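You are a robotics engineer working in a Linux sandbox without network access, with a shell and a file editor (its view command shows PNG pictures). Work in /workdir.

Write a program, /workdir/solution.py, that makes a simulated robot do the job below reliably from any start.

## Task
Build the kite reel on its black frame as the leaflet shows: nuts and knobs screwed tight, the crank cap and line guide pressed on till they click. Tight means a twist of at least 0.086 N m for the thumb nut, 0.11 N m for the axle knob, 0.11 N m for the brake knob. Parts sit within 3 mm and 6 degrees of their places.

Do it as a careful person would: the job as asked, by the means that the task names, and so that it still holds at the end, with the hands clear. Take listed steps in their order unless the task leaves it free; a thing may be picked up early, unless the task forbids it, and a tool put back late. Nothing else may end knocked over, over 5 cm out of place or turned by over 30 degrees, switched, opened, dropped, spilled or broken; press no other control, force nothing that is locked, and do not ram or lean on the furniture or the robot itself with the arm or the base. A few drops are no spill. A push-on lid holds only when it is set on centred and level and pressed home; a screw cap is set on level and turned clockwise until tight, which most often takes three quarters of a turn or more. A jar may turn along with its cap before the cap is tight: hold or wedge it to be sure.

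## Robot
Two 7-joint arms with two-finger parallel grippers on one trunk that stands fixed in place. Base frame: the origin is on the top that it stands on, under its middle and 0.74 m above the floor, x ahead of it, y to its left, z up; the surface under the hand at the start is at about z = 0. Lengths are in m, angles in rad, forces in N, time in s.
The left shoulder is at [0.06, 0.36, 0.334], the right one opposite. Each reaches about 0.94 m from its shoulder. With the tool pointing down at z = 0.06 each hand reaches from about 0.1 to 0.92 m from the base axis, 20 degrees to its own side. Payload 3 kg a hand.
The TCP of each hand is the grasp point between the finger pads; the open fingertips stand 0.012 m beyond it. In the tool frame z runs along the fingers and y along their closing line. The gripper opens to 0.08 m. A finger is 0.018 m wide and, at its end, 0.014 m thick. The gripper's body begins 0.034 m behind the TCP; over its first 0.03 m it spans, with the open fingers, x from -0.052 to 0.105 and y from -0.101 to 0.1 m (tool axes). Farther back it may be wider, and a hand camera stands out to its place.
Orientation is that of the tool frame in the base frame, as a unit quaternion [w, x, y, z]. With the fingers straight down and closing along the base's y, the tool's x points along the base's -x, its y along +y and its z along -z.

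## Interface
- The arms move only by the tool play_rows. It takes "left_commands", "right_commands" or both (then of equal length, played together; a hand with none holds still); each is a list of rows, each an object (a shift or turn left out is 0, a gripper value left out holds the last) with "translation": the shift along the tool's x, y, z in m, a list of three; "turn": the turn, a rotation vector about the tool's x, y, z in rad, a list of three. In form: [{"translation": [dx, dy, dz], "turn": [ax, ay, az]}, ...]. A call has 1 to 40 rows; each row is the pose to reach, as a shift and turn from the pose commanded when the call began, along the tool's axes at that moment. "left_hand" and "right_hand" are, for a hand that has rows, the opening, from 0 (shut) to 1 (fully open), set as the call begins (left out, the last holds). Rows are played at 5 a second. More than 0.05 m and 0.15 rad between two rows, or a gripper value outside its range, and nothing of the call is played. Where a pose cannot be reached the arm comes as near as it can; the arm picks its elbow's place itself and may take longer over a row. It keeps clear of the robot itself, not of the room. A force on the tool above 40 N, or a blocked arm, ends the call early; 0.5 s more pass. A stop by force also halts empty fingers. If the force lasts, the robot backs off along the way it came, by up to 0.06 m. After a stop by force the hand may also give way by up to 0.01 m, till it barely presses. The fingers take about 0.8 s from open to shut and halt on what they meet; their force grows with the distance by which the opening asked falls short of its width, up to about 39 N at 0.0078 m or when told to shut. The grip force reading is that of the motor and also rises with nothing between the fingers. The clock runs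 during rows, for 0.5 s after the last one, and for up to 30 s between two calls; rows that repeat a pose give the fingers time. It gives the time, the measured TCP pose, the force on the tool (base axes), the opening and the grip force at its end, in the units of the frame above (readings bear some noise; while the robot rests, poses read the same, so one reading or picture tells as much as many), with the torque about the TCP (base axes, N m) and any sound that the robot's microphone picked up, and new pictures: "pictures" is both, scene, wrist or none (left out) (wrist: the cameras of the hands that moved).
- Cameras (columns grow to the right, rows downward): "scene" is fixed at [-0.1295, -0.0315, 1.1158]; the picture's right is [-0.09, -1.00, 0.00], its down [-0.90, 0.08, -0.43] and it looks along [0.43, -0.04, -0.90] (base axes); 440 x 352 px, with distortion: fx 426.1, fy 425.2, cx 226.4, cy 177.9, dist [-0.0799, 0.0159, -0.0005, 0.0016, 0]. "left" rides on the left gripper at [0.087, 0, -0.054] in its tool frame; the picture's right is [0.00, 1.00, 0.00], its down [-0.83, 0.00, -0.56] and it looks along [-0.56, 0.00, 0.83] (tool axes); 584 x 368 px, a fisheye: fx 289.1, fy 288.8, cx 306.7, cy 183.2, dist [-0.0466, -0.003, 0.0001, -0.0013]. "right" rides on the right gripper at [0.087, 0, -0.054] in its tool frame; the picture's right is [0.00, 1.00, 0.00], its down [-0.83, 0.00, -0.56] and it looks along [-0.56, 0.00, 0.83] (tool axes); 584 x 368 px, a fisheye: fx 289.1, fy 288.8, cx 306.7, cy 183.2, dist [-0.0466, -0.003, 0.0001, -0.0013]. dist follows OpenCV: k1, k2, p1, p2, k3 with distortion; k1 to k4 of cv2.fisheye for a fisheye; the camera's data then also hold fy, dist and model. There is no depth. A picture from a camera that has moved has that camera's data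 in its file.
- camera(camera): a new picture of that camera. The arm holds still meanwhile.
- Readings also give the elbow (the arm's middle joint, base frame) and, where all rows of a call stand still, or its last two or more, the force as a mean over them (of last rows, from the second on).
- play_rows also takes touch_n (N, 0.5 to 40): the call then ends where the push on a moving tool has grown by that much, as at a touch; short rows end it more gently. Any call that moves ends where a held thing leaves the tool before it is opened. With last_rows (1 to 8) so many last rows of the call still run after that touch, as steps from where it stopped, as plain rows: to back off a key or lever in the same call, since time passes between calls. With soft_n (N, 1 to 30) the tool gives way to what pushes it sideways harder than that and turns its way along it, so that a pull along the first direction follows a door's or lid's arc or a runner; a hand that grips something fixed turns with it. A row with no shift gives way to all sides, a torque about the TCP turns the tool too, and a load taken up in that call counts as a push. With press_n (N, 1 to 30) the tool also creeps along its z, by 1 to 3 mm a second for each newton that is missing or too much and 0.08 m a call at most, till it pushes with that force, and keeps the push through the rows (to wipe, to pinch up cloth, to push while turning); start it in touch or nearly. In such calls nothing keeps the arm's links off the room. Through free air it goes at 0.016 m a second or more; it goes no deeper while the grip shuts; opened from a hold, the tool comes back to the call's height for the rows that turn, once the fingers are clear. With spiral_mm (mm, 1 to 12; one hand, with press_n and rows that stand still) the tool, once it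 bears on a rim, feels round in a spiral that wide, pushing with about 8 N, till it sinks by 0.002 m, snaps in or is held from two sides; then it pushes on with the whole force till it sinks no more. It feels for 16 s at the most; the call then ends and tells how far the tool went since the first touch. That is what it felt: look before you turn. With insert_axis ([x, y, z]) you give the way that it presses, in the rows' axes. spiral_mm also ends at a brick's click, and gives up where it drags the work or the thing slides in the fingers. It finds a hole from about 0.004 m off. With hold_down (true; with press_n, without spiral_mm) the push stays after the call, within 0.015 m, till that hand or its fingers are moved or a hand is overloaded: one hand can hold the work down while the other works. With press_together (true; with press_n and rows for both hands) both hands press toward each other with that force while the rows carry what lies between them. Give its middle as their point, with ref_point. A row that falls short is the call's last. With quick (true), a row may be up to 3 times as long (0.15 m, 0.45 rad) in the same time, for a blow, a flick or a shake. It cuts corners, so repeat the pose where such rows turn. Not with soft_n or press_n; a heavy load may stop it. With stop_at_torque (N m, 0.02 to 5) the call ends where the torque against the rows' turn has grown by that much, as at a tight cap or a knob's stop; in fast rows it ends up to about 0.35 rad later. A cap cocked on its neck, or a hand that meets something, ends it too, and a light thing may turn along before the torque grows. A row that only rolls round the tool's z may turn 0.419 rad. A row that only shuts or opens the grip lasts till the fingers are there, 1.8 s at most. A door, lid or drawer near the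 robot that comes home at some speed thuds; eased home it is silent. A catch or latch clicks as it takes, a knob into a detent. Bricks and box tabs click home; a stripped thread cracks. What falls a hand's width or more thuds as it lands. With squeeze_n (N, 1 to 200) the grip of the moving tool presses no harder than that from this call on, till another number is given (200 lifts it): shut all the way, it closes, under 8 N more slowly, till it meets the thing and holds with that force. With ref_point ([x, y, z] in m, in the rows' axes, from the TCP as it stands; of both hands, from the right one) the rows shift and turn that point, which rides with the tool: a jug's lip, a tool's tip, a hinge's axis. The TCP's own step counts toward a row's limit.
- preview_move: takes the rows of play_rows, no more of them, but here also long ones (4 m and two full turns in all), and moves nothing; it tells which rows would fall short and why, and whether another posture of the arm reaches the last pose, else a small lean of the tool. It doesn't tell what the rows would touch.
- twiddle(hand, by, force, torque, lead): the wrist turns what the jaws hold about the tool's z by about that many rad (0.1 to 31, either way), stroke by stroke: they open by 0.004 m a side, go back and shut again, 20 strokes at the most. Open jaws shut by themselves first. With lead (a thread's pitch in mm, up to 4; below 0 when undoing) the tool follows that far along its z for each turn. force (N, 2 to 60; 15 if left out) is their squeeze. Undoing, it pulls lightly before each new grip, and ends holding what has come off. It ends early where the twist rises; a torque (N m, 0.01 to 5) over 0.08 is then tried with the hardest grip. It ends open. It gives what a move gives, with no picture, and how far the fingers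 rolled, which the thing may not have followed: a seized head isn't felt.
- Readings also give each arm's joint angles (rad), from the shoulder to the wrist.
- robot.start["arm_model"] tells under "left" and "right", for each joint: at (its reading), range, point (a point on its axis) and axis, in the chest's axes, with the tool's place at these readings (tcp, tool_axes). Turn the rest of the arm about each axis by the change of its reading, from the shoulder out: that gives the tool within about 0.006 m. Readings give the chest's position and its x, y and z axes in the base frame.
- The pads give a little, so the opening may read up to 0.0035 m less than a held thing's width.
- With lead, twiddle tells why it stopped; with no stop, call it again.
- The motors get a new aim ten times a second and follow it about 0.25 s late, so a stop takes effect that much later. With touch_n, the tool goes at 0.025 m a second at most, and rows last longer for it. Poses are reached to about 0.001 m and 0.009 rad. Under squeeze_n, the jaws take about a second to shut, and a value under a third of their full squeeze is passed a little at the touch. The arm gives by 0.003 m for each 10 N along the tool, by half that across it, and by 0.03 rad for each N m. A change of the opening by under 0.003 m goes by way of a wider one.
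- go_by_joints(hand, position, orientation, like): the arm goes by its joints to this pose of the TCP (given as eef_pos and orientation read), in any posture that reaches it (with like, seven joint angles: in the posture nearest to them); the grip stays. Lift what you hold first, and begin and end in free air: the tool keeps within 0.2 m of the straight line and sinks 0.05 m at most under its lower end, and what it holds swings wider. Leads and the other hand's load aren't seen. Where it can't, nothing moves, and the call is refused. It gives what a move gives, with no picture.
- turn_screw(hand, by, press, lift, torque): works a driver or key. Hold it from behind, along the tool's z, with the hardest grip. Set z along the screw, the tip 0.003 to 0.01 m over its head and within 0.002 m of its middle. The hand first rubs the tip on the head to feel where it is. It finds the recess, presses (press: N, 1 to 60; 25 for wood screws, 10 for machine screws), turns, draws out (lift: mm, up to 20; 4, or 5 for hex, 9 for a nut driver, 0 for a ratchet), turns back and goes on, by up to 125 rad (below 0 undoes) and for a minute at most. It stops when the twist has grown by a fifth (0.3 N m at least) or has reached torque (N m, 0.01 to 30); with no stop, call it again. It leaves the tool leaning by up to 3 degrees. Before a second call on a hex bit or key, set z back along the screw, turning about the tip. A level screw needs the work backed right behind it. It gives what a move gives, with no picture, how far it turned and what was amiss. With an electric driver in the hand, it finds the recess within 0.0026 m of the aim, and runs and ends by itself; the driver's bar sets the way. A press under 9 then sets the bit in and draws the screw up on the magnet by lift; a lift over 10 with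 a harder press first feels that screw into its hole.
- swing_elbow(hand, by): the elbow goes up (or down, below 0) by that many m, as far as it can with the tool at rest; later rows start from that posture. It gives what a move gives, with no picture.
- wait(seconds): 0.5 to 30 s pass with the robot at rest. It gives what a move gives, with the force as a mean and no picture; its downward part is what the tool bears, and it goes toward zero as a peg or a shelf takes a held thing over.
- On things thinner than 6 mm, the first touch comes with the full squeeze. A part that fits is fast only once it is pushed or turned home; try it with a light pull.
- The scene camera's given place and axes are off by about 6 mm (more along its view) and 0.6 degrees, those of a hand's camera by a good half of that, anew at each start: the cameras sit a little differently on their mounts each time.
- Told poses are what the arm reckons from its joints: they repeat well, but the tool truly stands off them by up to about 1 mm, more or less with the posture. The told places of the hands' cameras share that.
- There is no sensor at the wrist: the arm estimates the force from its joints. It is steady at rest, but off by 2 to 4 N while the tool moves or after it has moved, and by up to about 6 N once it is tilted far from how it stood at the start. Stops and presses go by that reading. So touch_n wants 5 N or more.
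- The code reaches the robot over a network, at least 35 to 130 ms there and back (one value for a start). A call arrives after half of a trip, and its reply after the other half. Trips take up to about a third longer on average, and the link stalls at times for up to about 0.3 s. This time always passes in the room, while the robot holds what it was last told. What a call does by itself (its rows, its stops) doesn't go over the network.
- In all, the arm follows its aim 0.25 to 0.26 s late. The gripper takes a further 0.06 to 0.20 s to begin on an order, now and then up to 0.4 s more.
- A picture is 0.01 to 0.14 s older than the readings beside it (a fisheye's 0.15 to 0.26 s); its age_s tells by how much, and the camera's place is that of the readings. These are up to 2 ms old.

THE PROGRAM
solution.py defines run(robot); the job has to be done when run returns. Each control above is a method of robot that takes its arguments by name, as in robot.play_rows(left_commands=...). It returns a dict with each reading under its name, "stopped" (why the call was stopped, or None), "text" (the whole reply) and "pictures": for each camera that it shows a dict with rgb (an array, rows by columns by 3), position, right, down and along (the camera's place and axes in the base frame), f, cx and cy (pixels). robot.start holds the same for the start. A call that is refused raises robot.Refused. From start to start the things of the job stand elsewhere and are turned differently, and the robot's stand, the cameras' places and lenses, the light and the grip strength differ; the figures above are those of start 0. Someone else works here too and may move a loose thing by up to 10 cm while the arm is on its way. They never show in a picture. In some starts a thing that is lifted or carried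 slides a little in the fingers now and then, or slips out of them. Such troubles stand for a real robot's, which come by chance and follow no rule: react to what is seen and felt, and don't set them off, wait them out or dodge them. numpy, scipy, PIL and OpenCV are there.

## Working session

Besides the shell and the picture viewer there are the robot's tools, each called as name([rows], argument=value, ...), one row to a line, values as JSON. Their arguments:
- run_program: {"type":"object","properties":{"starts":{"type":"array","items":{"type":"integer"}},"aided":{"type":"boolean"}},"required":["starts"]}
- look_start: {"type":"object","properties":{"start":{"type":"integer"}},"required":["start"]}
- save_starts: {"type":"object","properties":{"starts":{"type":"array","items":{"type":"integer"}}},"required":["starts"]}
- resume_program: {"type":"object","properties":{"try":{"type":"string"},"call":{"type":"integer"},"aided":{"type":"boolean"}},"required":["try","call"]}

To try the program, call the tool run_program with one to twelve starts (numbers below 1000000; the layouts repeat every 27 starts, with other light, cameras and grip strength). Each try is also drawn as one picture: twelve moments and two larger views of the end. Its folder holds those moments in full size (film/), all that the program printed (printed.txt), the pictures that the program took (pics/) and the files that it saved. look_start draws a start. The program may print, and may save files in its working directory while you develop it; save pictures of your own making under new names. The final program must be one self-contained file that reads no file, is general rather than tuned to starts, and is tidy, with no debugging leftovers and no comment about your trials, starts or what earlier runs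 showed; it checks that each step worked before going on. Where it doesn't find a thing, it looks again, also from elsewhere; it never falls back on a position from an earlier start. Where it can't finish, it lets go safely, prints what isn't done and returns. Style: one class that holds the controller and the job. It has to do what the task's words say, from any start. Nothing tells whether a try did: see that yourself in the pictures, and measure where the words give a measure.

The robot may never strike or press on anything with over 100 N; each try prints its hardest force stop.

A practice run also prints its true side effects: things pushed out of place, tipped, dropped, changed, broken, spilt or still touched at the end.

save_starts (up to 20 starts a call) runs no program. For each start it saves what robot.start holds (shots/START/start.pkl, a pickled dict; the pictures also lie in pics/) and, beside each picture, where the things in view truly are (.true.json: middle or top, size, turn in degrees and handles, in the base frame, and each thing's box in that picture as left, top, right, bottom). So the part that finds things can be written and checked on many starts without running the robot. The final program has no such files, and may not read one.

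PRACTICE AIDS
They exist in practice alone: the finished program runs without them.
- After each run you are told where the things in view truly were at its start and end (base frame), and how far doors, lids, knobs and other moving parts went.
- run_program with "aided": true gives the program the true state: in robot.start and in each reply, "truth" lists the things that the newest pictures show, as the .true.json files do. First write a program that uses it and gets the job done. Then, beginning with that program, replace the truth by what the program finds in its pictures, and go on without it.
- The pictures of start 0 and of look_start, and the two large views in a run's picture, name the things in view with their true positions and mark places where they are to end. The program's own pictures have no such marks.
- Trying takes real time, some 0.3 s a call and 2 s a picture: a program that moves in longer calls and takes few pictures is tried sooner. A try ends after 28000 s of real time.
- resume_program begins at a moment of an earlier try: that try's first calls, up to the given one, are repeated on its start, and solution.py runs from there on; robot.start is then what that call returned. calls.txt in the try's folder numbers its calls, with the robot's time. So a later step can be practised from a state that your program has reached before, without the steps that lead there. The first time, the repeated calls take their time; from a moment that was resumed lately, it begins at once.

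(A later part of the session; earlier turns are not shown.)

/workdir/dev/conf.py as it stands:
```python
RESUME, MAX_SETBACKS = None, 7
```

```bash
cd /workdir; cat src/x_plan* src/z_job*
```

```text
    # ---------------------------------------------------------------- choosing grips and places

    def seat(self, step):
        """The pose of the step's part once it is home."""
        place, on_reel, _ = POSTS[step.post]
        yaw = self.reel_yaw if on_reel or step.kind in LARGE else self.frame[3]
        return make_pose(self.frame[:3] * [1, 1, 0] + rot(2, yaw) @ np.r_[place, step.seat], yaw)

    @staticmethod
    def holds(part, lean):
        """The tool's axes, its place from the part's foot, the width there and a cost, for each hold."""
        width, tips = GRIPS[part.kind]
        ways = {"studded flange": [(part.pose[3] + k * np.pi / 3, width) for k in range(6)],
                "line guide": [(part.pose[3] + k * np.pi / 2, width / (2 - k % 2)) for k in range(4)],
                }.get(part.kind, [(yaw, width) for yaw in YAWS])
        sine, cosine = abs(np.sin(lean)), np.cos(lean)
        corner, depth = FINGERTIP * sine - 0.009 * cosine, FINGERTIP * cosine + 0.009 * sine
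        height = max(tips + (depth if lean else FINGERTIP), hand_depth(tool_axes(0.0, lean)) + 0.002)
        highest = max(tips + 0.004, HEIGHT[part.kind] - 0.002)
        sides = (-1, 1) if part.kind == "spool" else (0,)
        for (yaw, width), side, beyond in product(ways, sides, (0.001, 0.005) if lean else (0.0,)):
            axes, ahead = tool_axes(yaw, lean), max(corner, 0.0) + beyond
            if height - depth + (ahead - corner) * sine / cosine <= highest:
                reach = side * SPOOL_WALL * axes[:, 1] + height * UP - np.sign(lean) * ahead * heading(yaw)
                yield axes, reach, width, 3 * abs(lean) + 150 * beyond

    @staticmethod
    def toppled_holds(part, lean):
        """Holds on a toppled part; those that lean toward its top let the hand tip it up."""
        own, length = pose_axes(part.pose), HEIGHT[part.kind]
        along, across = np.arctan2(own[1, 2], own[0, 2]), GRIPS[part.kind][0] / (1 + abs(own[2, 0]))
        if own[2, 2] < -0.7:
            ways = [(yaw, 2 * RADIUS[part.kind], 0.37) for yaw in part.pose[3] + np.pi / 2
                    + (np.array([0, np.pi]) if part.kind == "line guide" else YAWS)]
        elif lean:
            ways = [(along + np.pi * (lean > 0), across, 0.63)]
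        else:
            ways = [(along + k * np.pi / 2, length if k % 2 else across, 0.5) for k in range(4)]
        for yaw, width, share in ways:
            axes, waist = tool_axes(yaw, lean), share * length * own[:, 2]
            lack = (hand_depth(axes) + (0.0015 if lean else 0.003)
                    - waist[2] - part_depth(part.kind, own))
            yield axes, waist - axes[:, 2] * max(0.004, lack / np.cos(lean)), width, 2.5 * (not lean)

    def grips(self, part, lean, points, limit):
        """The ways of closing the fingers on the part that keep the hand off these points."""
        if "flange" in part.kind:
            pins = top_points(SHAPES[part.kind][3:]) @ pose_axes(part.pose).T
            points = np.vstack([points, part.pose[:3] + pins])
        holds = self.toppled_holds if toppled(part.pose) else self.holds
        for axes, reach, width, cost in (hold for hold in holds(part, lean) if hold[3] < limit):
            for opening in (width + 0.014, width + 0.007):
                gap = self.hand_gap(part.pose[:3] + reach, axes, opening, points)
                if gap > 0.008 or gap > 0.0025 and opening < width + 0.01:
                    yield SimpleNamespace(
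                        axes=axes, reach=reach, width=width, opening=opening, gap=gap, lean=lean,
                        offset=-reach @ axes, part_axes=axes.T @ pose_axes(part.pose),
                        cost=cost + 0.1 * abs(wrap(tool_yaw(axes))) + 100 * max(0.012 - gap, 0)
                        + 30 * (width + 0.014 - opening))
                    break

    def placing_yaws(self, step, offset, part_axes):
        """The tool's headings at which a part that is held like this can go on its post."""
        yaw = self.seat(step)[3]
        turned = yaw - np.arctan2(*(tool_axes(0.0) @ part_axes)[[1, 0], 0])
        thirds = np.arange(3) * 2 * np.pi / 3
        if step.kind == "spool":
            return (yaw - np.sign(offset[1]) * np.pi / -2 + thirds[:, None] + [0, -0.3, 0.3]).ravel()
        if step.kind == "thumb nut":
            return yaw + np.arctan2(*POSTS[step.post][0][::-1]) + np.array([0, np.pi])
        if step.kind == "line guide":
            return [yaw - np.pi / 2] if abs(wrap(turned - yaw, np.pi)) > 1 else []
        return {"studded flange": turned + thirds, "crank flange": [turned],
                "bearing": self.reel_yaw + np.arange(6) * np.pi / 3}.get(step.kind, YAWS[::2])

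    def placing(self, hand, step, offset, part_axes):
        """The cost and the tool's axes of the plainest way to set the part on, or None."""
        room, options = cKDTree(self.obstacles()), []
        others = self.obstacles(self.loose() + self.fixtures[len(FRAME_KINDS):])
        for yaw in self.placing_yaws(step, offset, part_axes):
            axes = tool_axes(yaw)
            position = np.r_[self.seat(step)[:2], step.let_go] - axes @ offset
            found = self.posture(hand, position, axes, room, self.roll_room(step))
            if found and self.hand_gap(position, axes, 0.04, others) > 0.004:
                options.append((found[1] + 0.1 * abs(wrap(yaw)), axes))
        return min(options, key=lambda option: option[0], default=None)

    @staticmethod
    def roll_room(step):
        return 0.15 + (SCREWS[step.kind][3] / 2 if step.kind in SCREWS else 0.0)

    def plan_grip(self, part, step=None, leans=(0.0,), points=None):
        """The best grip that an arm can reach; with a step, one from which it can also fit the part."""
        points = self.obstacles(without=part) if points is None else points
        room, placings, best = cKDTree(self.obstacles()), {}, SimpleNamespace(cost=np.inf, hand=None)
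        for lean in leans:
            grips = self.grips(part, lean, points, best.cost)
            for grip, hand in product(sorted(grips, key=lambda grip: grip.cost), SIDE):
                found = grip.cost < best.cost and self.posture(hand, part.pose[:3] + grip.reach, grip.axes, room)
                placing = 0.0, None
                if found and step:
                    key = hand, grip.offset[1].round(2), tool_yaw(grip.axes) * (part.kind in SYMMETRY)
                    if key not in placings:
                        placings[key] = self.placing(hand, step, grip.offset, grip.part_axes)
                    placing = placings[key]
                repeats = sum(1 + (abs(wrap(tool_yaw(grip.axes) - yaw)) < 0.4)
                              for kind, used, yaw in self.tried if (kind, used) == (part.kind, hand))
                if found and placing and (cost := grip.cost + found[1] + placing[0] + 0.7 * repeats) < best.cost:
                    best = SimpleNamespace(**{**vars(grip), "cost": cost}, hand=hand, placing=placing[1])
        return best if best.hand else None

    def free_spots(self, kind, start):
        """Places on the table where this part can wait until its turn, the nearest first."""
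        points = self.obstacles(self.fixtures + self.parts + self.whole_reel())
        spots = TABLE_GRID[::5, ::5].reshape(-1, 3)
        gaps = np.minimum(cKDTree(points[:, :2]).query(spots[:, :2])[0], self.table_margin(spots) - 0.03)
        gaps -= RADIUS[kind]
        bases = np.hypot(spots[:, 0] - SHOULDER[0], np.abs(spots[:, 1]) - SHOULDER[1])
        usable = (gaps > 0.035) & (bases > 0.22 + RADIUS[kind]) & (spots[:, 0] > 0.17)
        costs = (np.linalg.norm(spots - self.frame[:3], axis=1) + np.linalg.norm(spots - start, axis=1)
                 - 6 * np.minimum(gaps, 0.07))
        chosen = []
        for spot in spots[usable][np.argsort(costs[usable])]:
            if len(chosen) < 40 and all(distance(spot, other) > 0.035 for other in chosen):
                chosen.append(spot)
        return chosen

    def easy_to_grip(self, kind, pose):
        """Whether a part at this pose could be taken, or tipped up, even beside the whole reel."""
        plan = self.plan_grip(thing(kind, pose, "loose"), None, RIGHTING_LEANS if toppled(pose) else (0.0,),
                              self.obstacles(self.fixtures + self.parts + self.whole_reel()))
        return bool(plan) and plan.gap > 0.005

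    def whole_reel(self):
        return [thing(step.kind, self.seat(step), "fitted") for step in STEPS]

    def handiest(self, position, axes):
        """The hand that reaches this pose most easily."""
        room = cKDTree(self.obstacles())
        return min(SIDE, key=lambda hand: (self.posture(hand, position, axes, room) or (None, np.inf))[1]
                   + 0.3 * (hand in self.resting))

    # ---------------------------------------------------------------- the job

    def survey(self):
        """Views of the whole table, taken by each hand on its own side, each time from new places."""
        views, shift = [], (0.0, 0.06, -0.06, 0.03, -0.03)[self.surveys % 5]
        self.surveys += 1
        for hand, (x, y, yaw) in product(SIDE, SURVEY):
            position = np.array([x - shift, (y + shift) * SIDE[hand], SURVEY_HEIGHT])
            if self.travel(hand, position, tool_axes(yaw + 10 * shift)):
                views.append(self.look(hand))
        return views

    def frame_views(self, hand):
        """Views of the frame from several heights and from all sides."""
        views, side = [], SIDE[hand]
        for x, z, yaw, lean in ((0.0, 0.19, 0.0, 0.0), (0.02, 0.125, 0.0, 0.0), (0.01, 0.14, 0.0, -0.4),
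                                (0.0, 0.125, -side, 0.0), (0.0, 0.125, side, 0.0), (0.0, 0.15, 2 * side, 0.0)):
            axes = tool_axes(yaw * np.pi / 2, lean)
            places = [self.frame[:3] + [x + aside, -side * aside, z] for aside in (0.0, 0.025, 0.05)]
            if any(self.travel(hand, place, axes, limit=limit) for limit in (2.0, np.inf) for place in places):
                views.append(self.look(hand))
        return views

    def frame_in(self, view):
        """The frame's pose as this one view shows it, and the worth of the fit."""
        solids = np.vstack([SHAPES[kind] for kind in FRAME_KINDS if kind != "bar"])
        cover, fits = [SHAPES["bar"]], []
        for height in (-0.005, 0.0, 0.005):
            poses = pose_grid(self.frame + [0, 0, height, 0, 0, 0], 0.014, 0.001)
            pose = self.best_pose(view, solids, poses, cover)[0]
            for _ in range(2):
                pose, worth = self.fit([view], solids, pose, [0.01, 0.01, 0.004, 0.03, 0.01, 0.01], cover, 4.0)
            fits.append((pose, worth))
        return max(fits, key=lambda found: found[1])

    def calibrate(self, hand, views):
        """Finds the mount of the camera for which all its views show the frame at one and the same pose."""
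        for _ in range(3):
            fits = [(view, *self.frame_in(view)) for view in views]
            least = max([0.35] + [0.75 * worth for _, _, worth in fits])
            slopes, values = [np.c_[np.zeros((6, 3)), np.diag(1 / MOUNT_SPREAD)]], [np.zeros(6)]
            for view, pose, _ in (found for found in fits if found[2] > least):
                swing = np.cross(view.axes.T, pose[:3] - view.place).T
                turn = (rot(2, -pose[3]) @ view.axes)[[2, 0, 1]]
                effect = np.block([[view.axes, swing], [np.zeros((3, 3)), turn]])
                slopes.append(np.c_[np.eye(6)[:, [0, 1, 3]], -effect] / ARM_SPREAD[:, None])
                values.append((pose - effect @ self.mount[hand]) / ARM_SPREAD)
            if len(slopes) < 3:
                raise RuntimeError(f"the {hand} camera does not see enough of the frame")
            solution = np.linalg.lstsq(np.vstack(slopes), np.concatenate(values), rcond=None)[0]
            self.frame[[0, 1, 3]], self.mount[hand] = np.split(solution, [3])

    def get_ready(self):
        """Finds the frame and the parts, and calibrates both cameras."""
        for hand in SIDE:
            self.rise(hand, SURVEY_HEIGHT)
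        for hand in sorted(SIDE, key=lambda hand: -SIDE[hand] * self.tcp(hand)[1]):
            self.park(hand)
        views = self.survey()
        self.map_table(views)
        self.frame = self.fixtures[0].pose
        for hand in reversed(SIDE):
            self.calibrate(hand, self.frame_views(hand))
        self.reel_yaw = self.frame[3] + BUILDING_YAW
        for view in views:
            self.update_parts(view)

    def search_reel(self, kind):
        """Looks for a dropped part on the reel's uppermost flange."""
        floor = max(part.pose[2] + 0.004 for part in self.fitted() if "flange" in part.kind)
        view = self.measure_reel()
        ground, clear = self.open_floor(view, floor + 0.003)
        clear &= np.linalg.norm(ground[..., :2] - self.frame[:2], axis=-1) < RADIUS["crank flange"] - 0.002
        mask = np.isin(view.colours, (GREY, BROWN) if COLOURS[kind] == GREY else COLOURS[kind]) & clear
        guesses = [self.compare(view, kind, ground[box], blob, clear[box]) for box, blob in blobs_in(mask, 7)]
        part = max(guesses, key=lambda guess: guess.worth, default=None)
        if part and part.worth > 0.4:
            part.pose[2] -= 0.003
            part.trust, part.view = 1.0, view
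            self.parts.append(part)

    def search(self, kind):
        """Looks for a missing part: on the reel, among those that resemble it, all over the table."""
        if kind in self.dropped and kind not in LARGE and self.fitted("studded flange"):
            self.search_reel(kind)
        for part in self.loose():
            if (self.missing(kind) and COLOURS[part.kind] == COLOURS[kind] and part.kind != kind
                    and part.kind not in LARGE and part.trust < 2):
                for hand, yaw in product(sorted(SIDE, key=lambda hand: -SIDE[hand] * part.pose[1]), YAWS[::3]):
                    if self.travel(hand, part.pose[:3] + 0.14 * UP - 0.03 * heading(yaw), tool_axes(yaw)):
                        self.update_parts(self.look(hand))
                        break
        for _ in range(4):
            if self.missing(kind):
                for view in self.survey():
                    self.update_parts(view)
            if not self.missing(kind):
                return
            self.dropped.add(kind)
        raise LookupError(f"a {kind} is nowhere to be found")

    def move_aside(self, part):
        """Moves a part to a free spot; tells whether any grip on it could be reached."""
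        plan = self.plan_grip(part, leans=(*RIGHTING_LEANS, 0.0) if toppled(part.pose) else LEANS)
        if plan:
            self.pick(part, plan)
            self.put_aside(plan.hand)
        return bool(plan)

    def bring_out(self, parts):
        """Moves one of these parts to a free spot, or else a neighbour that may be in the way."""
        neighbours = [other for other in self.loose() if any(
            0 < distance(other.pose, part.pose) < RADIUS[other.kind] + 0.09 for part in parts)]
        if not any(self.move_aside(part) for part in parts + neighbours):
            raise RuntimeError(f"no hand can grip the {parts[0].kind}")

    def tidy_up(self):
        """Finds what was dropped, and stands it upright on the table again."""
        for _ in range(30):
            if not self.dropped:
                return
            kind = min(self.dropped)
            unseen = [part for part in self.loose(kind) if part.trust < np.inf]
            if self.missing(kind):
                self.search(kind)
            elif unseen:
                self.examine(unseen[0])
            elif down := [part for part in self.loose(kind) if fallen(part)]:
                self.bring_out(down)
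            else:
                self.dropped.remove(kind)
        raise RuntimeError(f"the {kind} does not stay upright")

    def choose(self, step):
        """A part for the step and its grip; a part that cannot be gripped where it is gets moved."""
        for _ in range(4):
            if not self.loose(step.kind):
                self.search(step.kind)
            self.tidy_up()
            parts = self.loose(step.kind)
            options = [(plan, part) for part in parts if (plan := self.plan_grip(part, step))]
            if options:
                return min(options, key=lambda option: option[0].cost)
            self.bring_out(parts)
        raise RuntimeError(f"the {step.kind} stays out of reach")

    def set_on(self, step):
        """Fetches the step's part and sets it on its post; the cap and the guide are pressed home."""
        plan, part = self.choose(step)
        hand, axes = plan.hand, plan.placing
        self.tried.append((step.kind, hand, np.nan))
        post = self.find_post(hand, step, axes, plan.offset)
        self.pick(part, plan)
        held, self.clicked = self.held[hand], False
        yaws = self.placing_yaws(step, held.offset, held.axes)
        axes = tool_axes(min(yaws, key=lambda yaw: abs(wrap(yaw - tool_yaw(axes)))))
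        part, pose = held.part, self.seat(step)
        part.step, part.hand, part.tool_yaw, part.turned = step, hand, tool_yaw(axes) - pose[3], 0.0
        if step.kind in SCREWS:
            pose[2] = step.let_go
        try:
            self.slide_on(hand, step, post, axes)
            if step.kind in PRESSED:
                self.press_home(hand, step, post)
            self.reach(hand, self.tcp(hand) + 0.0003 * UP, axes)
        except RuntimeError:
            if self.held[hand] or distance(self.tcp(hand) + axes @ held.offset, post) > 0.01:
                raise
            part.pose, part.state = pose, "fitted"
            self.parts.append(part)
        else:
            self.let_go(hand, pose, "fitted")
        part.fast = step.kind in PRESSED and self.clicked
        self.shift(hand, 0.02 * UP, step=0.01)
        return part

    def fit_part(self, step):
        """One try at a step of the leaflet; a part that is on its post already is only made fast."""
        self.tidy_up()
        if POSTS[step.post][1]:
            self.measure_reel()
        part = next((part for part in self.fitted() if part.step is step), None) or self.set_on(step)
        pose = self.inspect(part)
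        if step.kind == "bearing":
            self.seat_bearing(part.hand, step, pose)
        elif step.kind in SCREWS:
            part.pose[2] = (part.pose[2] + step.seat) / 2
            self.screw_tight(part, pose)
            part.pose[2] = step.seat
            if self.inspect(part)[2] > step.seat + 0.003:
                raise RuntimeError(f"the {step.kind} is not screwed down")
        elif not part.fast and (step.kind in PRESSED or pose[2] > step.seat + 0.003):
            part.pose, part.state, part.trust = pose, "loose", np.inf
            self.dropped.add(step.kind)
            raise RuntimeError(f"the {step.kind} is not down on its seat")
        part.fast = True

    def recover(self):
        """After a setback: lifts the hands clear, sets down what they hold, and looks round."""
        for hand in SIDE:
            if self.held[hand]:
                self.shift(hand, 0.04 * UP, step=0.005)
                self.put_aside(hand)
            elif hand not in self.resting:
                if self.reading[hand + "_finger_force"] > 2:
                    self.set_opening(hand, self.width(hand) + 0.008)
                self.rise(hand, TRAVEL_HEIGHT)
                if self.dropped:
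                    self.update_parts(self.look(hand))

    def persist(self, action, *arguments):
        """Tries an action again and again while it meets setbacks."""
        self.tried = []
        for attempt in range(15):
            try:
                if attempt:
                    self.recover()
                return action(*arguments)
            except (RuntimeError, ValueError, self.robot.Refused) as setback:
                reason = str(setback)
                print(f"Trying again: {reason}.")
        raise LookupError(reason)

    def make_room(self):
        """Moves the parts away that the growing reel would put out of a hand's reach."""
        for _ in range(6):
            self.tidy_up()
            for part in self.loose():
                last = max(k for k, step in enumerate(STEPS) if step.kind == part.kind)
                points = self.obstacles(self.fixtures + self.whole_reel()[:last])
                if (distance(part.pose, self.frame) < RADIUS[part.kind] + 0.19 and last > 1
                        and not self.plan_grip(part, points=points) and self.move_aside(part)):
                    break
            else:
                return

    def clear_away(self):
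        """Takes both hands, empty, to their rest."""
        self.recover()
        for hand in SIDE:
            self.park(hand)

    def build(self):
        """Does the whole job, or as much of it as can be done."""
        to_do = list(STEPS)
        try:
            self.persist(self.get_ready)
            self.persist(self.make_room)
            for step in STEPS:
                self.persist(self.fit_part, step)
                to_do.pop(0)
                if step.kind in PRESSED:
                    self.persist(self.turn_reel_home)
            print("The reel is built.")
        except LookupError as reason:
            left = ", ".join(step.kind for step in to_do) or "turning the crank to its place"
            print(f"Giving up: {reason}. Not done: {left}.")
        try:
            self.persist(self.clear_away)
        except LookupError as reason:
            print(f"The hands are not at their rest: {reason}.")


def run(robot):
    ReelBuilder(robot).build()
```

```bash
cd /workdir; cat src/x_skills*
```

```text
    # ---------------------------------------------------------------- measuring from close by

    def two_views(self, hand, position, axes, opening, without=None):
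        """From above this pose, looks steeply down at what lies under it, and then from the pose."""
        points = self.obstacles(without=without)
        room, forward = cKDTree(points), heading(tool_yaw(axes))
        for ahead, up in ((0.05, 0.025), (0.05, 0.06), (0.03, 0.08), (0.0, 0.08)):
            outlook = position + ahead * forward + up * UP
            if (self.hand_gap(outlook - 0.02 * UP, axes, opening, points) > 0.006
                    and self.posture(hand, outlook, axes, room)):
                break
        self.reach(hand, position + up * UP, axes)
        self.move(hand, outlook, axes)
        views = [self.look(hand)]
        self.reach(hand, position + up * UP, axes)
        self.reach(hand, position, axes)
        return views + [self.look(hand)]

    def reach(self, hand, position, axes=None, **options):
        if not self.move(hand, position, axes, **options):
            raise RuntimeError(f"the {hand} hand was stopped on its way")

    def approach(self, hand, position, axes, above, roll_room=0.15):
        if not self.travel(hand, position, axes, above, roll_room):
            raise RuntimeError(f"the {hand} arm finds no way to its goal")

    def cover(self, pose, without=None):
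        """The solids of the parts that are on the reel, in the frame of this pose."""
        solids = [np.zeros((0, 6))]
        for part in self.parts:
            if part.state == "fitted" and part is not without and part.step.post not in ("socket", "brake post"):
                own = SHAPES[part.kind]
                places = part.pose[:3] + own[:, :3] * [1, 1, 0] @ rot(2, part.pose[3]).T
                places = (places - pose[:3]) @ rot(2, pose[3])
                solids.append(np.c_[places[:, :2], own[:, 2:4], own[:, 4:] + places[:, 2:]])
        return np.vstack(solids)

    def measure_post(self, views, step):
        """The pose of the step's post in these views; its height is the arm's error there."""
        solids = POSTS[step.post][2].copy()
        solids[:, 4] = np.maximum(solids[:, 4], step.seat * (step.post != "socket"))
        if step.kind == "crank cap":
            solids[:, 4] = 0.098
        solids = solids[solids[:, 5] >= solids[:, 4]]
        pose = self.seat(step) * [1, 1, 0, 1, 0, 0]
        turn, cover = 0.1 * (step.post == "studs"), [self.cover(pose)]
        poses = pose_grid(pose, 0.004 if turn else 0.006, 0.001, turn, 0.02)
        pose = self.best_pose(views[0], np.vstack([solids, *cover]), poses)[0]
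        starts = [pose] + [self.best_pose(view, solids, pose_grid(pose, 0.002, 0.0005), cover)[0] for view in views]
        pose, worth = max((self.fit(views, solids, start, [0.003, 0.003, 0.001, turn, 0, 0], cover)
                           for start in starts), key=lambda found: found[1])
        if worth < 0.3:
            raise RuntimeError(f"the {step.post} is not where it should be")
        if turn:
            self.turned_reel(pose[3])
        return pose

    def turned_reel(self, yaw):
        """Notes the reel's heading, and with it where the parts on it stand."""
        self.reel_yaw = yaw
        for part in self.parts:
            if part.state == "fitted":
                part.pose[[0, 1, 3]] = self.seat(part.step)[[0, 1, 3]]

    def measure_reel(self):
        """Finds the axle and the reel's heading from above; gives the view."""
        position, axes = self.frame[:3] + [0.03, 0, 0.16], tool_axes(0.0)
        hand = self.handiest(position, axes)
        self.approach(hand, position, axes, 0.0)
        view, pose = self.look(hand), make_pose(self.frame[:3] * [1, 1, 0], self.reel_yaw)
        solids = np.vstack([SHAPES["axle"], self.cover(pose)])
        radii = np.hypot(solids[:, 0], solids[:, 1])
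        half = np.pi if radii.max() > STUD_RADIUS + 0.01 else np.pi / 3
        pose = max((self.best_pose(view, solids[radii > 0.01],
                                   pose_grid(pose + [0, 0, 0, turn, 0, 0], 0.002, 0.001, 0.03, 0.015),
                                   [solids[radii < 0.01]])
                    for turn in np.arange(-half, half, 0.075)), key=lambda found: found[1])[0]
        pose, worth = self.fit([view], solids, pose, [0.002, 0.002, 0.0005, 0.05, 0, 0])
        if worth < 0.3:
            raise RuntimeError("the reel does not look as it should")
        self.frame[:2] = pose[:2]
        self.turned_reel(pose[3])
        return view

    def seen_in_hand(self, view):
        """Where this view shows the held part, in the tool's frame."""
        held = view.held
        pose = np.r_[view.tcp + view.tool @ held.offset,
                     Rotation.from_matrix(view.tool @ held.axes).as_euler("ZXY")]
        solids = SHAPES[held.part.kind]
        poses = pose_grid(pose, 0.004, 0.001)
        pose = self.best_pose(view, solids, poses, past_load=False)[0]
        pose = self.fit([view], solids, pose, [0.003, 0.003, 0, 0, 0, 0], past_load=False)[0]
        return (pose[:3] - view.tcp) @ view.tool

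    def check_grip(self, hand):
        """Looks whether the held part still sits in the fingers as it was gripped."""
        held = self.held[hand]
        slide = np.linalg.norm(self.seen_in_hand(self.look(hand)) - held.seen)
        if slide > (0.0022 if held.part.kind in LARGE else 0.0032):
            raise RuntimeError(f"the {held.part.kind} slid in the fingers")

    # ---------------------------------------------------------------- picking up and setting down

    def examine(self, part):
        """Looks at a part that may have fallen from three sides, to tell how it rests."""
        spot, views = np.r_[middle_of(part)[:2], floor_of(part)], []
        for hand in sorted(SIDE, key=lambda hand: -SIDE[hand] * spot[1]):
            for yaw in np.array([0, 2, -2, 1, -1, 3]) * np.pi / 3:
                axes, places = tool_axes(yaw), (spot + height * UP for height in (0.07, 0.11, 0.16))
                if len(views) < 3 and any(
                        self.hand_gap(place, axes, FULL_OPENING, self.obstacles()) > 0.015
                        and self.travel(hand, place, axes) for place in places):
                    self.set_opening(hand, FULL_OPENING)
                    views.append(self.look(hand))
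                    self.update_parts(views[-1])
        if not views:
            raise RuntimeError(f"no camera gets near the {part.kind}")
        for found in self.loose(part.kind):
            if distance(middle_of(found), spot) < 0.02 and found.trust < np.inf:
                kinds = next((kinds for kinds in LOOK_ALIKE if part.kind in kinds), [part.kind])
                found.kind, found.pose, worth = self.resting_in(views, kinds, np.r_[middle_of(found)[:2], spot[2]])
                found.trust, found.view = np.inf, views[0]
                if part.kind in LARGE:
                    self.find_yaw(views[0], found)
                if worth < 0.25:
                    self.forget(found)

    def find_again(self, part, plan, above):
        """Looks at a loose part from above its grip; gives it and its pose as this arm measures it."""
        kind, position = part.kind, part.pose[:3] + plan.reach
        self.set_opening(plan.hand, plan.opening)
        self.approach(plan.hand, position, plan.axes, above + 0.06)
        views = self.two_views(plan.hand, position + above * UP, plan.axes, plan.opening)
        for view in views:
            self.update_parts(view)
        found = next((other for other in self.loose(kind) if distance(other.pose, part.pose) < 0.012), None)
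        if not found or toppled(found.pose) != toppled(part.pose):
            raise RuntimeError(f"the {kind} is no longer where it was")
        pose = np.r_[found.pose[:3], part.pose[3:]]
        if kind in SYMMETRY:
            pose[3] += wrap(found.pose[3] - pose[3], SYMMETRY[kind])
        turn = 0.1 * (kind in SYMMETRY or abs(pose_axes(pose)[2, 2]) < 0.7)
        pose = self.best_pose(views[0], SHAPES[kind], pose_grid(pose, 0.004, 0.001, 2 * turn, 0.04))[0]
        pose, worth = self.fit(views, SHAPES[kind], pose, [0.003, 0.003, 0.001, turn, 0, 0])
        if worth < (0.45 if found.trust < np.inf else 0.2):
            found.trust = 0.0
            self.dropped.add(kind)
            raise RuntimeError(f"the {kind} does not look as it should")
        found.pose[[0, 1, 3]] = pose[[0, 1, 3]]
        return found, pose

    def pick(self, part, plan):
        """Finds the part again from close by, grips it as planned and lifts it."""
        hand, kind, planned = plan.hand, part.kind, part.pose[3]
        self.tried.append((kind, hand, tool_yaw(plan.axes)))
        top = (TOPS[kind] @ pose_axes(part.pose).T)[:, 2].max()
        above = max(top + 0.03 - plan.reach[2], 0.025)
        part, pose = self.find_again(part, plan, above)
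        turn = rot(2, pose[3] - planned)
        axes, position = turn @ plan.axes, pose[:3] + turn @ plan.reach
        if (abs(pose[3] - planned) > 0.3
                or self.hand_gap(position, axes, plan.opening, self.obstacles(without=part)) < 0.0012):
            raise RuntimeError(f"the {kind} needs another grip")
        self.reach(hand, position + above * UP, axes)
        self.settle(hand, position + above * UP, axes)
        self.shift(hand, -above * UP, step=0.02, touch_n=10)
        part.trust = min(part.trust, 1.0)
        if np.linalg.norm(self.tcp(hand) - position) > 0.003:
            raise RuntimeError(f"the fingers did not get down round the {kind}")
        self.shut(hand, 25 if kind == "line guide" else 200)
        misfit = self.width(hand) - plan.width
        if self.width(hand) < 0.004 or not (fallen(part) or -0.005 < misfit < 0.002):
            raise RuntimeError(f"the fingers did not close on the {kind}")
        offset = (pose[:3] - self.tcp(hand)) @ self.tool(hand)
        offset[1], part.state = plan.offset[1], "held"
        held = self.held[hand] = SimpleNamespace(
            part=part, offset=offset, axes=self.tool(hand).T @ pose_axes(pose), width=self.width(hand),
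            yaw=tool_yaw(axes), lean=plan.lean)
        if plan.placing is not None:
            held.seen = self.seen_in_hand(self.look(hand))
        self.shift(hand, 0.02 * UP, step=0.005)
        self.shift(hand, (TRAVEL_HEIGHT - self.aim[hand][0][2]) * UP, step=0.02)

    def foot(self, hand):
        return (self.tcp(hand) + self.tool(hand) @ self.held[hand].offset)[2]

    def lower(self, hand, height, force=6):
        """Lowers the held part to that height or until it touches."""
        self.shift(hand, (height - self.foot(hand)) * UP, step=0.003, rest=2, touch_n=force)

    def let_go(self, hand, pose, state):
        held = self.held[hand]
        self.set_opening(hand, held.width + 0.01)
        held.part.pose, held.part.state, self.held[hand] = pose, state, None

    @staticmethod
    def setting(held):
        """The tool's lean and height for setting the held part down, and how far it may then sink.

        A toppled part is tipped up by a quarter turn, or by as much of it as the table allows.
        """
        wanted = held.lean - np.sign(held.lean) * np.pi / 2 * toppled(held.part.pose)
        for lean in np.linspace(wanted, held.lean, 40):
            axes = tool_axes(0.0, lean)
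            height = part_depth(held.part.kind, axes @ held.axes) - (axes @ held.offset)[2]
            if hand_depth(axes) < height + 0.0025:
                break
        return lean, max(height, hand_depth(axes) + 0.001), 0.004 * (lean == wanted)

    def put_aside(self, hand):
        """Sets the held part down on a free spot of the table where it is easy to take again."""
        held = self.held[hand]
        kind, (lean, height, sink) = held.part.kind, self.setting(held)
        tilts = held.part.pose[4:] * (lean == held.lean)
        self.rise(hand, TRAVEL_HEIGHT)
        yaws = sorted(YAWS[::2], key=lambda yaw: abs(wrap(yaw - tool_yaw(self.tool(hand)))))
        for spot, yaw in product(self.free_spots(kind, self.tcp(hand) * [1, 1, 0]), yaws):
            axes = tool_axes(yaw, lean)
            position = np.r_[(spot - axes @ held.offset)[:2], height]
            pose = resting_pose(kind, spot, np.r_[held.part.pose[3] + yaw - held.yaw, tilts])

            def roomy():
                points = self.obstacles()
                return (np.linalg.norm(points[:, :2] - spot[:2], axis=1).min() > RADIUS[kind] + 0.025
                        and self.hand_gap(position, axes, held.width + 0.02, points) > 0.01)

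            if not (roomy() and self.posture(hand, position, axes, cKDTree(self.obstacles()))
                    and self.easy_to_grip(kind, pose) and self.travel(hand, position, axes, 0.07)):
                continue
            self.update_parts(self.look(hand))
            if roomy() and self.move(hand, position + 0.015 * UP):
                self.move(hand, position - sink * UP, step=0.003, rest=2, touch_n=6)
                if toppled(held.part.pose):
                    self.dropped.add(kind)
                held.part.trust = 0.0
                self.let_go(hand, pose, "loose")
                self.shift(hand, 0.05 * UP, step=0.01)
                self.update_parts(self.look(hand))
                return
        raise RuntimeError(f"there is no room to set the {kind} down")

    # ---------------------------------------------------------------- fitting a part

    def find_post(self, hand, step, axes, offset):
        """Measures the step's post with the empty hand, held as it will be with the part in it."""
        position = np.r_[self.seat(step)[:2], step.let_go] - axes @ offset
        above = POSTS[step.post][2][:, 5].max() + 0.014 - step.let_go
        self.set_opening(hand, 0.04)
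        self.approach(hand, position, axes, above + 0.04, self.roll_room(step))
        return self.measure_post(self.two_views(hand, position + above * UP, axes, 0.04), step)

    def slide_on(self, hand, step, post, axes):
        """Carries the held part to the post and lowers it, feeling for the way in where it catches."""
        goal = post[2] + step.let_go
        position = np.r_[post[:2], goal] - axes @ self.held[hand].offset
        above = POSTS[step.post][2][:, 5].max() + 0.005 - step.let_go
        self.approach(hand, position, axes, above + 0.01, self.roll_room(step))
        self.check_grip(hand)
        self.reach(hand, position + above * UP, axes)
        self.settle(hand, position + above * UP, axes)
        for width in (2, 3, 4, 0):
            self.lower(hand, goal - 0.003)
            if self.foot(hand) < goal + 0.002:
                return
            if width:
                self.shift(hand, np.zeros(3), rest=1, press_n=10, spiral_mm=width)
                self.shift(hand, 0.001 * UP)
        raise RuntimeError(f"the {step.kind} does not go on the {step.post}")

    def press_home(self, hand, step, post):
        """Presses the held part down, harder each time, until it clicks."""
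        for force in (10, 14, 19, 25, 32):
            if not self.clicked:
                self.shift(hand, 0.001 * UP)
                self.lower(hand, post[2] + step.seat - 0.006, force)
        if not self.clicked:
            raise RuntimeError(f"the {step.kind} does not click")

    def roll(self, hand, by, sink=0.0, wait=0, **options):
        """Turns the tool about its own axis, after sinking a little and waiting for some rows."""
        count = 1 + int(abs(by) / 0.4)
        rows = [{"translation": [0.0, 0.0, sink], "turn": [0.0, 0.0, by * share]}
                for share in np.r_[np.zeros(wait), np.arange(1, count + 1) / count]]
        stopped = self.call("play_rows", **{hand + "_commands": rows}, **options)["stopped"]
        position, axes = self.aim[hand]
        self.after_move(hand, None if stopped else position + sink * axes[:, 2], axes @ rot(2, by))
        if stopped:
            raise RuntimeError(f"the {hand} hand was stopped while turning")

    def go_round(self, hand, place, opening):
        """Lowers the open fingers until their tips are at this place, on either side of what is there."""
        position, axes = place + FINGERTIP * UP, self.aim[hand][1]
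        self.set_opening(hand, opening)
        self.reach(hand, np.r_[place[:2], self.aim[hand][0][2]])
        self.reach(hand, position + 0.02 * UP)
        self.settle(hand, position + 0.02 * UP, axes)
        self.shift(hand, -0.02 * UP, step=0.01, touch_n=10)
        if self.tcp(hand)[2] > position[2] + 0.003:
            raise RuntimeError("the fingers met something on their way down")

    def screw_tight(self, part, pose):
        """Turns the part at this pose stroke by stroke, down its thread and until the fingers slip on it.

        The squeeze limits the twist, which is read as the torque that goes when the fingers open.
        """
        hand, (pitch, wanted, squeeze, stroke) = part.hand, SCREWS[part.kind]
        (width, tips), depth = GRIPS[part.kind], max(0.0, pose[2] - part.step.seat)
        left_to_turn = 2 * np.pi * (depth - 0.0015) / pitch
        part.turned = float(np.clip(THREAD_TURN - left_to_turn, 0.0, part.turned))
        self.go_round(hand, pose[:3] + tips * UP, width + 0.008)
        ahead, twists = 0.0, []
        while len(twists) < 30:
            seated = part.turned > THREAD_TURN + 1
            by = 0.7 if seated else min(stroke, THREAD_TURN + 1.7 - part.turned)
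            self.roll(hand, -by / 2 - ahead)
            sink = min(depth, pitch * by / 2 / np.pi)
            self.roll(hand, by, sink, 5, squeeze_n=squeeze, **{hand + "_hand": 0.0})
            gripped, loaded = self.width(hand), self.reading[hand + "_ft_torque"][2]
            self.set_opening(hand, width + 0.008)
            if gripped < width - 0.005:
                break
            part.turned, ahead, depth = part.turned + by, by / 2, depth - sink
            part.fast = part.turned > 2 * np.pi
            if seated:
                twists.append(loaded - self.reading[hand + "_ft_torque"][2])
                if len(twists) >= 5 and np.mean(twists[-6:]) > wanted + 0.01:
                    self.roll(hand, -ahead)
                    return
                squeeze += 1.0 * (4 < len(twists) < 11)
        raise RuntimeError(f"the {part.kind} does not get tight")

    def seat_bearing(self, hand, step, pose):
        """Feels whether the bearing is down in its hub, and rocks the hub sideways until it is."""
        top = step.seat + HEIGHT["bearing"]
        for sway in (0.001, 0.0015, 0.002, 0.0025, 0.0):
            self.go_round(hand, np.r_[pose[:2], top + 0.012], 0.012)
            self.shift(hand, -0.016 * UP, step=0.003, rest=2, touch_n=8)
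            seated = self.tcp(hand)[2] - FINGERTIP < top + 0.0012
            self.shift(hand, 0.015 * UP)
            if seated:
                return
            if sway:
                self.go_round(hand, np.r_[pose[:2], top - 0.0075], 0.042)
                self.shut(hand, 15)
                rows = [{"translation": (sway * heading(angle)).tolist()} for angle in np.arange(24) * np.pi / 4]
                self.call("play_rows", **{hand + "_commands": rows + [{"translation": [0.0, 0.0, 0.0]}]})
                self.set_opening(hand, 0.042)
                self.shift(hand, 0.025 * UP)
        raise RuntimeError("the bearing does not sink into its hub")

    def colour_share(self, view, kind, pose):
        """How much of the top of a part at this pose has that part's colour."""
        pixels = self.project(view, pose[:3] + top_points(SHAPES[kind][:1]) @ pose_axes(pose).T)
        columns, rows = np.clip(pixels.round().astype(int), 0, np.array(view.colours.shape[::-1]) - 1).T
        return np.mean(view.colours[rows, columns] == COLOURS[kind])

    def inspect(self, part):
        """Looks at a part on its post from above; gives its pose there, and forgets it if it is gone."""
        hand, step = part.hand, part.step
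        axes = tool_axes(part.tool_yaw + self.seat(step)[3])
        position = np.r_[part.pose[:2], step.let_go + GRIPS[part.kind][1] + FINGERTIP]
        self.rise(hand, INSPECTION_HEIGHT)
        self.set_opening(hand, 0.06)
        if distance(self.tcp(hand), position) > 0.06 or abs(wrap(tool_yaw(self.tool(hand)) - tool_yaw(axes))) > 0.3:
            self.approach(hand, position, axes, INSPECTION_HEIGHT - position[2], self.roll_room(step))
        views = self.two_views(hand, np.r_[position[:2], INSPECTION_HEIGHT], axes, 0.06)
        solids, cover = SHAPES[part.kind], [self.cover(part.pose, part)]
        pose = self.best_pose(views[0], solids, pose_grid(part.pose, 0.003, 0.001), cover)[0]
        pose, worth = self.fit(views, solids, pose, [0.003, 0.003, 0.003, 0, 0, 0], cover)
        coloured = part.kind in LARGE or self.colour_share(views[0], part.kind, pose) > 0.5
        if not (part.fast or worth > 0.42 and coloured):
            self.forget(part)
            self.dropped.add(part.kind)
            raise RuntimeError(f"the {part.kind} is not on its {step.post}")
        return pose

    def turn_reel_home(self):
        """Turns the reel by its crank until the crank points at the robot, as in the leaflet."""
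        for _ in range(4):
            self.measure_reel()
            turn = wrap(self.frame[3] + FINAL_YAW - self.reel_yaw)
            if abs(turn) < 0.035:
                return
            grip = self.fitted("crank grip")[0]
            hand, pose = grip.hand, self.inspect(grip)
            self.go_round(hand, pose[:3] + 0.022 * UP, 0.03)
            self.shut(hand, 10)
            for yaw in self.reel_yaw + np.linspace(0, turn, 2 + int(abs(turn) / 0.15))[1:]:
                self.shift(hand, CRANK_RADIUS * (heading(yaw) - heading(self.reel_yaw)), step=0.003)
                self.turned_reel(yaw)
            self.set_opening(hand, 0.03)
            self.rise(hand, INSPECTION_HEIGHT)
        raise RuntimeError("the crank does not stay where it is turned")
```

```bash
cd /workdir; cat dev/full.py; cat src/c_robot* src/e_kin*; cat tools/build.py
```

```text
import time, traceback
NAMES = {'reel spacer': 'spacer', 'line spool': 'spool', 'ball bearing': 'bearing'}
exec(open('/workdir/dev/conf.py').read())
class Dev(ReelBuilder):
    def look(self, hand):
        self.call('wait', seconds=0.5)
        r = self.robot.camera(camera=hand); self.truth = r.get('truth', []) or []
        v = self.make_view(hand, r['pictures'][hand]); v.n = self.robot.n
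        return v
    def true(self, kind, pose):
        T = [t for t in self.truth if NAMES.get(t['name'], t['name']) == kind]
        return min(T, key=lambda t: np.linalg.norm(np.array(t['centre']) - pose[:3]), default=None)
    def at(self): return f"#{self.robot.n} t{self.reading['time']:.0f} r{time.time() - self.t0:.0f}"
    def calibrate(self, hand, views):
        super().calibrate(hand, views); t = self.true('reel frame', self.frame)
        log('calibrated', hand, self.mount[hand] * 1000, self.frame * 1000, t and (t['centre'], t['yaw']), self.at())
    def get_ready(self):
        super().get_ready()
        log('ready', [f.kind for f in self.fixtures[5:]], [(p.kind, *(p.pose[:2] * 1000).round().astype(int).tolist(), round(p.trust, 1)) for p in self.parts], self.at())
    def pick(self, part, plan):
        log(' pick', part.kind, part.pose[:4] * 1000, plan.hand, 'yaw', round(np.degrees(tool_yaw(plan.axes))), 'lean', plan.lean, 'open', round(plan.opening, 3), self.at())
        super().pick(part, plan); h = self.held[plan.hand]; t = self.true(part.kind, h.part.pose)
        log('  held', h.part.pose[:4] * 1000, t and (t['centre'], t['yaw']), 'offset', h.offset * 1000, 'seen', getattr(h, 'seen', 0) * 1000.0, 'w', h.width, self.at())
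    def fit(self, views, solids, pose, spread, *a, **k):
        p, w = super().fit(views, solids, pose, spread, *a, **k)
        who = sys._getframe(1).f_code.co_name
        if who == '<genexpr>': who = sys._getframe(2).f_code.co_name
        if who not in ('frame_in', 'resting_in', '<listcomp>'): log('    fit', who, [getattr(v, 'n', 0) for v in views], (p - pose)[:4] * 1000, round(w, 2))
        return p, w
    def seen_in_hand(self, view):
        o = super().seen_in_hand(view); t = self.true(view.held.part.kind, view.tcp)
        log('    in hand', o * 1000, t and ((np.array(t['centre']) - view.tcp) @ view.tool * 1000, t['tilt']))
        return o
    def measure_post(self, views, step):
        p = super().measure_post(views, step); log('  post', step.post, (p - self.seat(step) * [1, 1, 0, 1, 0, 0])[:4] * 1000, self.at()); return p
    def measure_reel(self):
        view = super().measure_reel(); hand = view.hand; t = self.true('studded flange', self.frame); u = self.true('crank flange', self.frame)
        log('  reel', hand, self.frame[:2] * 1000, round(np.degrees(self.reel_yaw), 1), [(t['centre'], t['yaw'] - 90) for t in (t, u) if t and t['centre'][2] > .04], self.at()); return view
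    def resting_in(self, views, kinds, spot):
        k, p, w = super().resting_in(views, kinds, spot); t = self.true(k, p)
        log('  RESTS', [v.n for v in views], k, p[:3] * 1000, np.degrees(p[3:]).round(), round(w, 2), t and (t['centre'], t['yaw'], t['tilt']), self.at()); return k, p, w

    def lower(self, hand, height, force=6):
        super().lower(hand, height, force); log('  lower to', round(height * 1000, 1), 'foot', round(self.foot(hand) * 1000, 1))
    def put_aside(self, hand):
        log(' put aside', self.at()); super().put_aside(hand)
    def search(self, kind):
        log(' search', kind, self.at()); super().search(kind)
    def set_opening(self, hand, opening):
        before = self.reading[hand + '_ft_torque'][2], self.width(hand)
        super().set_opening(hand, opening)
        if sys._getframe(1).f_code.co_name == 'screw_tight': self.twists.append(round(before[0] - self.reading[hand + '_ft_torque'][2], 2))
    def screw_tight(self, *a):
        self.twists = []
        try: super().screw_tight(*a)
        finally: log('  twists', self.twists, self.at())
    def inspect(self, part):
        r = super().inspect(part); t = self.true(part.kind, part.pose)
        log('  fitted', part.kind, r[:3] * 1000, t and (t['centre'], t['foot_top_z'], t['yaw'], t['tilt']), self.at())
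        return r

    def fit_part(self, step):
        i = next(k for k, s in enumerate(STEPS) if s is step)
        if i != self.step_no: self.step_no = i; self.setbacks = 0; self.save(i)
        log('== step', i, step.kind, self.at())
        return super().fit_part(step)
    def recover(self):
        self.setbacks += 1
        if self.setbacks > MAX_SETBACKS: self.setbacks = -9; raise LookupError('dev limit')
        super().recover()
    def save(self, i):
        d = {a: v for a, v in self.__dict__.items() if a not in ('robot', 'reading', 'get_ready', 'make_room', 'fit_part')}
        d['parts'] = [SimpleNamespace(**{**vars(p), 'view': SimpleNamespace(time=p.view.time)}) if hasattr(p, 'view') else p for p in d['parts']]
        d['parts'] = [SimpleNamespace(**{**vars(p), 'step': next(k for k, s in enumerate(STEPS) if s is p.step)}) if hasattr(p, 'step') else p for p in d['parts']]
        pickle.dump((i, self.robot.n, d), open(f'state{i}.pkl', 'wb')); log('saved', i, self.robot.n)
NOTES = []
def print(*a): NOTES.append(a[0][:70]); log('!!', *a, traceback.format_exc().splitlines()[-3].strip()[:60] if sys.exc_info()[0] else '')
def run(robot):
    first = 0
    if RESUME:
        first, n, d = pickle.load(open(RESUME, 'rb'))
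        robot.start['arm_model'] = pickle.load(open('/workdir/shots/0/start.pkl', 'rb'))['arm_model']
        b = Dev(Proxy(robot, n)); b.__dict__.update(d)
        for p in b.parts:
            if hasattr(p, 'step'): p.step = STEPS[p.step]
    else: b = Dev(Proxy(robot))
    b.t0 = time.time(); b.setbacks = 0; b.truth = []; b.step_no = -1
    try:
        if RESUME:
            b.get_ready = lambda: None
            if first > 0: b.make_room = lambda: None
            fit = b.fit_part; b.fit_part = lambda step: None if any(step is s for s in STEPS[:first]) else fit(step)
        b.build()
        sys.stdout.write(f'ended at step {b.step_no} {b.at()} {NOTES[-3:]}\n')
    except Exception as e:
        log(traceback.format_exc()); sys.stdout.write(f'FAILED step {b.step_no} {e!r} {b.at()}\n')

# The arm: offsets from joint to joint, and balls (x, y, z, radius) that cover each link.
SHOULDER = np.array([0.06, 0.36, 0.334])
LINKS = np.array([[0, 0, 0], [0, 0, 0], [0, 0, 0.316], [0.0825, 0, 0], [-0.0825, 0, 0.384],
                  [0, 0, 0], [-0.088, 0, 0]])
TOOL_LENGTH = 0.207
LINK_BALLS = {link: np.array(balls) / 1000 for link, balls in {
    1: [(0, 55, 0, 65), (0, -55, 0, 65), (0, 0, 90, 62), (0, 0, 160, 60), (0, 0, 230, 60)],
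    3: [(0, 55, 0, 58), (0, -55, 0, 58)],
    4: [(0, 0, -310, 60), (0, 0, -250, 60), (0, 30, -200, 55), (0, 75, -150, 35),
        (0, 80, -100, 35), (0, 80, -50, 40), (0, 65, 0, 55)],
    5: [(0, 0, 0, 50)],
    6: [(0, 0, -250, 48), (0, 0, -200, 48), (0, 0, -140, 48), (0, 60, -125, 30), (0, -60, -125, 30),
        (0, -70, -65, 36), (0, -35, -67, 38), (-12, 0, -67, 42), (0, 35, -67, 38), (0, 70, -65, 36),
        (87, 0, -56, 21), (55, 0, -75, 12), (0, 30, -10, 24), (0, -30, -10, 24)],
}.items()}
RADII = np.concatenate([balls[:, 3] for balls in LINK_BALLS.values()])
UPPER_ARM, FOREARM, WRIST, GRIPPER, FINGERS = 0, 5, 14, 20, 27
TRUNK = np.array(
    [(x, side * (360 + y), z, radius) for side in (1, -1) for x, y, z, radius in (
        (60, 0, 30, 75), (60, 0, 90, 70), (60, 0, 150, 62), (60, 0, 210, 62), (60, 0, 270, 65),
        (-20, 35, 20, 65), (-20, -35, 20, 65), (-20, 0, 70, 65))]
    + [(0, 0, 30, 55), (0, 0, 80, 55), (40, 0, 110, 35)]
    + [(-20 - z / 20, 0, z, 30) for z in range(150, 1000, 50)]) / 1000
PARKED = np.array([-1.1, -0.3, 0.0, 2.2, 0.0, 1.24, -0.3])
JOINT_MARGINS = np.array([0.04, 0.04, 0.04, 0.11, 0.04, 0.04])
FINGERTIP, FULL_OPENING, ARM_MARGIN = 0.012, 0.08, 0.045
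CAMERA_PITCH, LENS_CIRCLE = -0.5982, 1.0

# How far a camera may sit off its told place and axes, and how far a view may err through the arm.
MOUNT_SPREAD = np.array([0.003, 0.003, 0.005, 0.006, 0.006, 0.006])
ARM_SPREAD = np.array([0.0005, 0.0005, 0.0007, 0.004, 0.004, 0.004])


def top_points(solids, step=0.004):
    """Points that cover the top faces of the solids."""
    points = []
    for x, y, a, b, _, top in solids[solids[:, 2] > 0]:
        across, along = np.meshgrid(*(np.linspace(-1, 1, int(2 * half / step) + 3)
                                      for half in (a, b or a)))
        shrink = 1.0 if b else np.maximum(1.0, np.hypot(across, along))
        points.append(np.c_[(x + a * across / shrink).ravel(),
                            (y + (b or a) * along / shrink).ravel(), np.full(across.size, top)])
    return np.vstack(points)


def joint_frames(hand, joints):
    """The place and axes of each joint's frame; the last one is the tool's."""
    joints = np.asarray(joints, float)
    place = np.broadcast_to(SHOULDER * [1, SIDE[hand], 1], joints.shape[:-1] + (3,))
    axes, frames = np.eye(3), []
    for k in range(7):
        place = place + axes @ LINKS[k]
        axes = axes @ (rot(1, joints[..., k]) if k % 2 else rot(2, -SIDE[hand] * joints[..., k]))
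        frames.append((place, axes))
    return frames[:6] + [(place + TOOL_LENGTH * axes[..., 2], axes)]


def arm_balls(hand, joints):
    frames = joint_frames(hand, joints)
    return np.concatenate([frames[k][0][..., None, :] + balls[:, :3] @ frames[k][1].swapaxes(-1, -2)
                           for k, balls in LINK_BALLS.items()], -2)


def ball_gap(centres, radii, other_centres, other_radii):
    distances = np.linalg.norm(centres[..., :, None, :] - other_centres[..., None, :, :], axis=-1)
    return (distances - radii[:, None] - other_radii).min((-1, -2))


def rest_posture(hand, work):
    """The arm's rest while the other works there; close by, the shoulder turns its narrow side to it."""
    ahead, across = work[0] - SHOULDER[0], SHOULDER[1] - SIDE[hand] * work[1]
    if np.hypot(ahead, across) > 0.3:
        return PARKED
    facing = np.arctan2(across, ahead)
    swing = wrap(facing + 1.1, np.pi) - 1.1
    return np.array([swing, -0.15 * np.cos(facing - swing), -1.4 - swing, 1.9, 0.0, 1.24, -0.3])


def postures(hand, position, axes, rolls):
    """Closed-form inverse kinematics: four postures for each angle of the last joint."""
    sense = -SIDE[hand]
    rolls = np.repeat(rolls, 4)
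    wrist_way, shoulder_way = np.resize([1, 1, -1, -1], len(rolls)), np.resize([1, -1], len(rolls))
    flange = axes @ rot(2, -sense * rolls)
    wrist = position - TOOL_LENGTH * axes[:, 2] - flange @ LINKS[6]
    reach = SHOULDER * [1, SIDE[hand], 1] - wrist
    upper, fore = LINKS[2] + LINKS[3], LINKS[4]
    lengths = np.linalg.norm(upper), np.linalg.norm(fore)
    with np.errstate(invalid="ignore"):
        elbow = (np.arccos(((reach ** 2).sum(1) - upper @ upper - fore @ fore) / 2 / np.prod(lengths))
                 + np.arctan2(upper[0], upper[2]) - np.arctan2(fore[0], fore[2]))
        from_elbow = -rot(1, -elbow) @ upper - fore
        from_flange = np.einsum("nij,ni->nj", flange, reach)
        bend = (wrist_way * np.arccos(from_elbow[:, 2] / np.hypot(*from_flange[:, ::2].T))
                - np.arctan2(from_flange[:, 0], from_flange[:, 2]))
    bend = wrap(bend - 1.3) + 1.3
    from_wrist = np.einsum("nij,nj->ni", rot(1, bend), from_flange)
    twist = wrap(np.arctan2(from_elbow[:, 1], from_elbow[:, 0])
                 - np.arctan2(from_wrist[:, 1], from_wrist[:, 0]))
    arm = flange @ rot(1, -bend) @ rot(2, -twist) @ rot(1, -elbow)
    return np.c_[sense * np.arctan2(shoulder_way * arm[:, 1, 2], shoulder_way * arm[:, 0, 2]),
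                 shoulder_way * np.arccos(np.clip(arm[:, 2, 2], -1, 1)),
                 sense * np.arctan2(shoulder_way * arm[:, 2, 1], -shoulder_way * arm[:, 2, 0]),
                 elbow, sense * twist, bend, rolls]
import sys
S=lambda n:open('/workdir/src/'+n+'.py').read()
ORDER=['a_head','b_shapes','c_robot','d_geom','e_kin','c_job','k_class','m_motion','v_vision','w_find','x_plan','x_skills','z_job']
def text(): 
    import os
    return ''.join(S(n) for n in ORDER if os.path.exists('/workdir/src/'+n+'.py'))
if __name__=='__main__':
    t=text()
    for n in sys.argv[1:]: t+='\n\n'+open('/workdir/dev/'+n+'.py').read()
    compile(t,'s','exec'); open('/workdir/solution.py','w').write(t); print(len(t.splitlines()),'lines')
```

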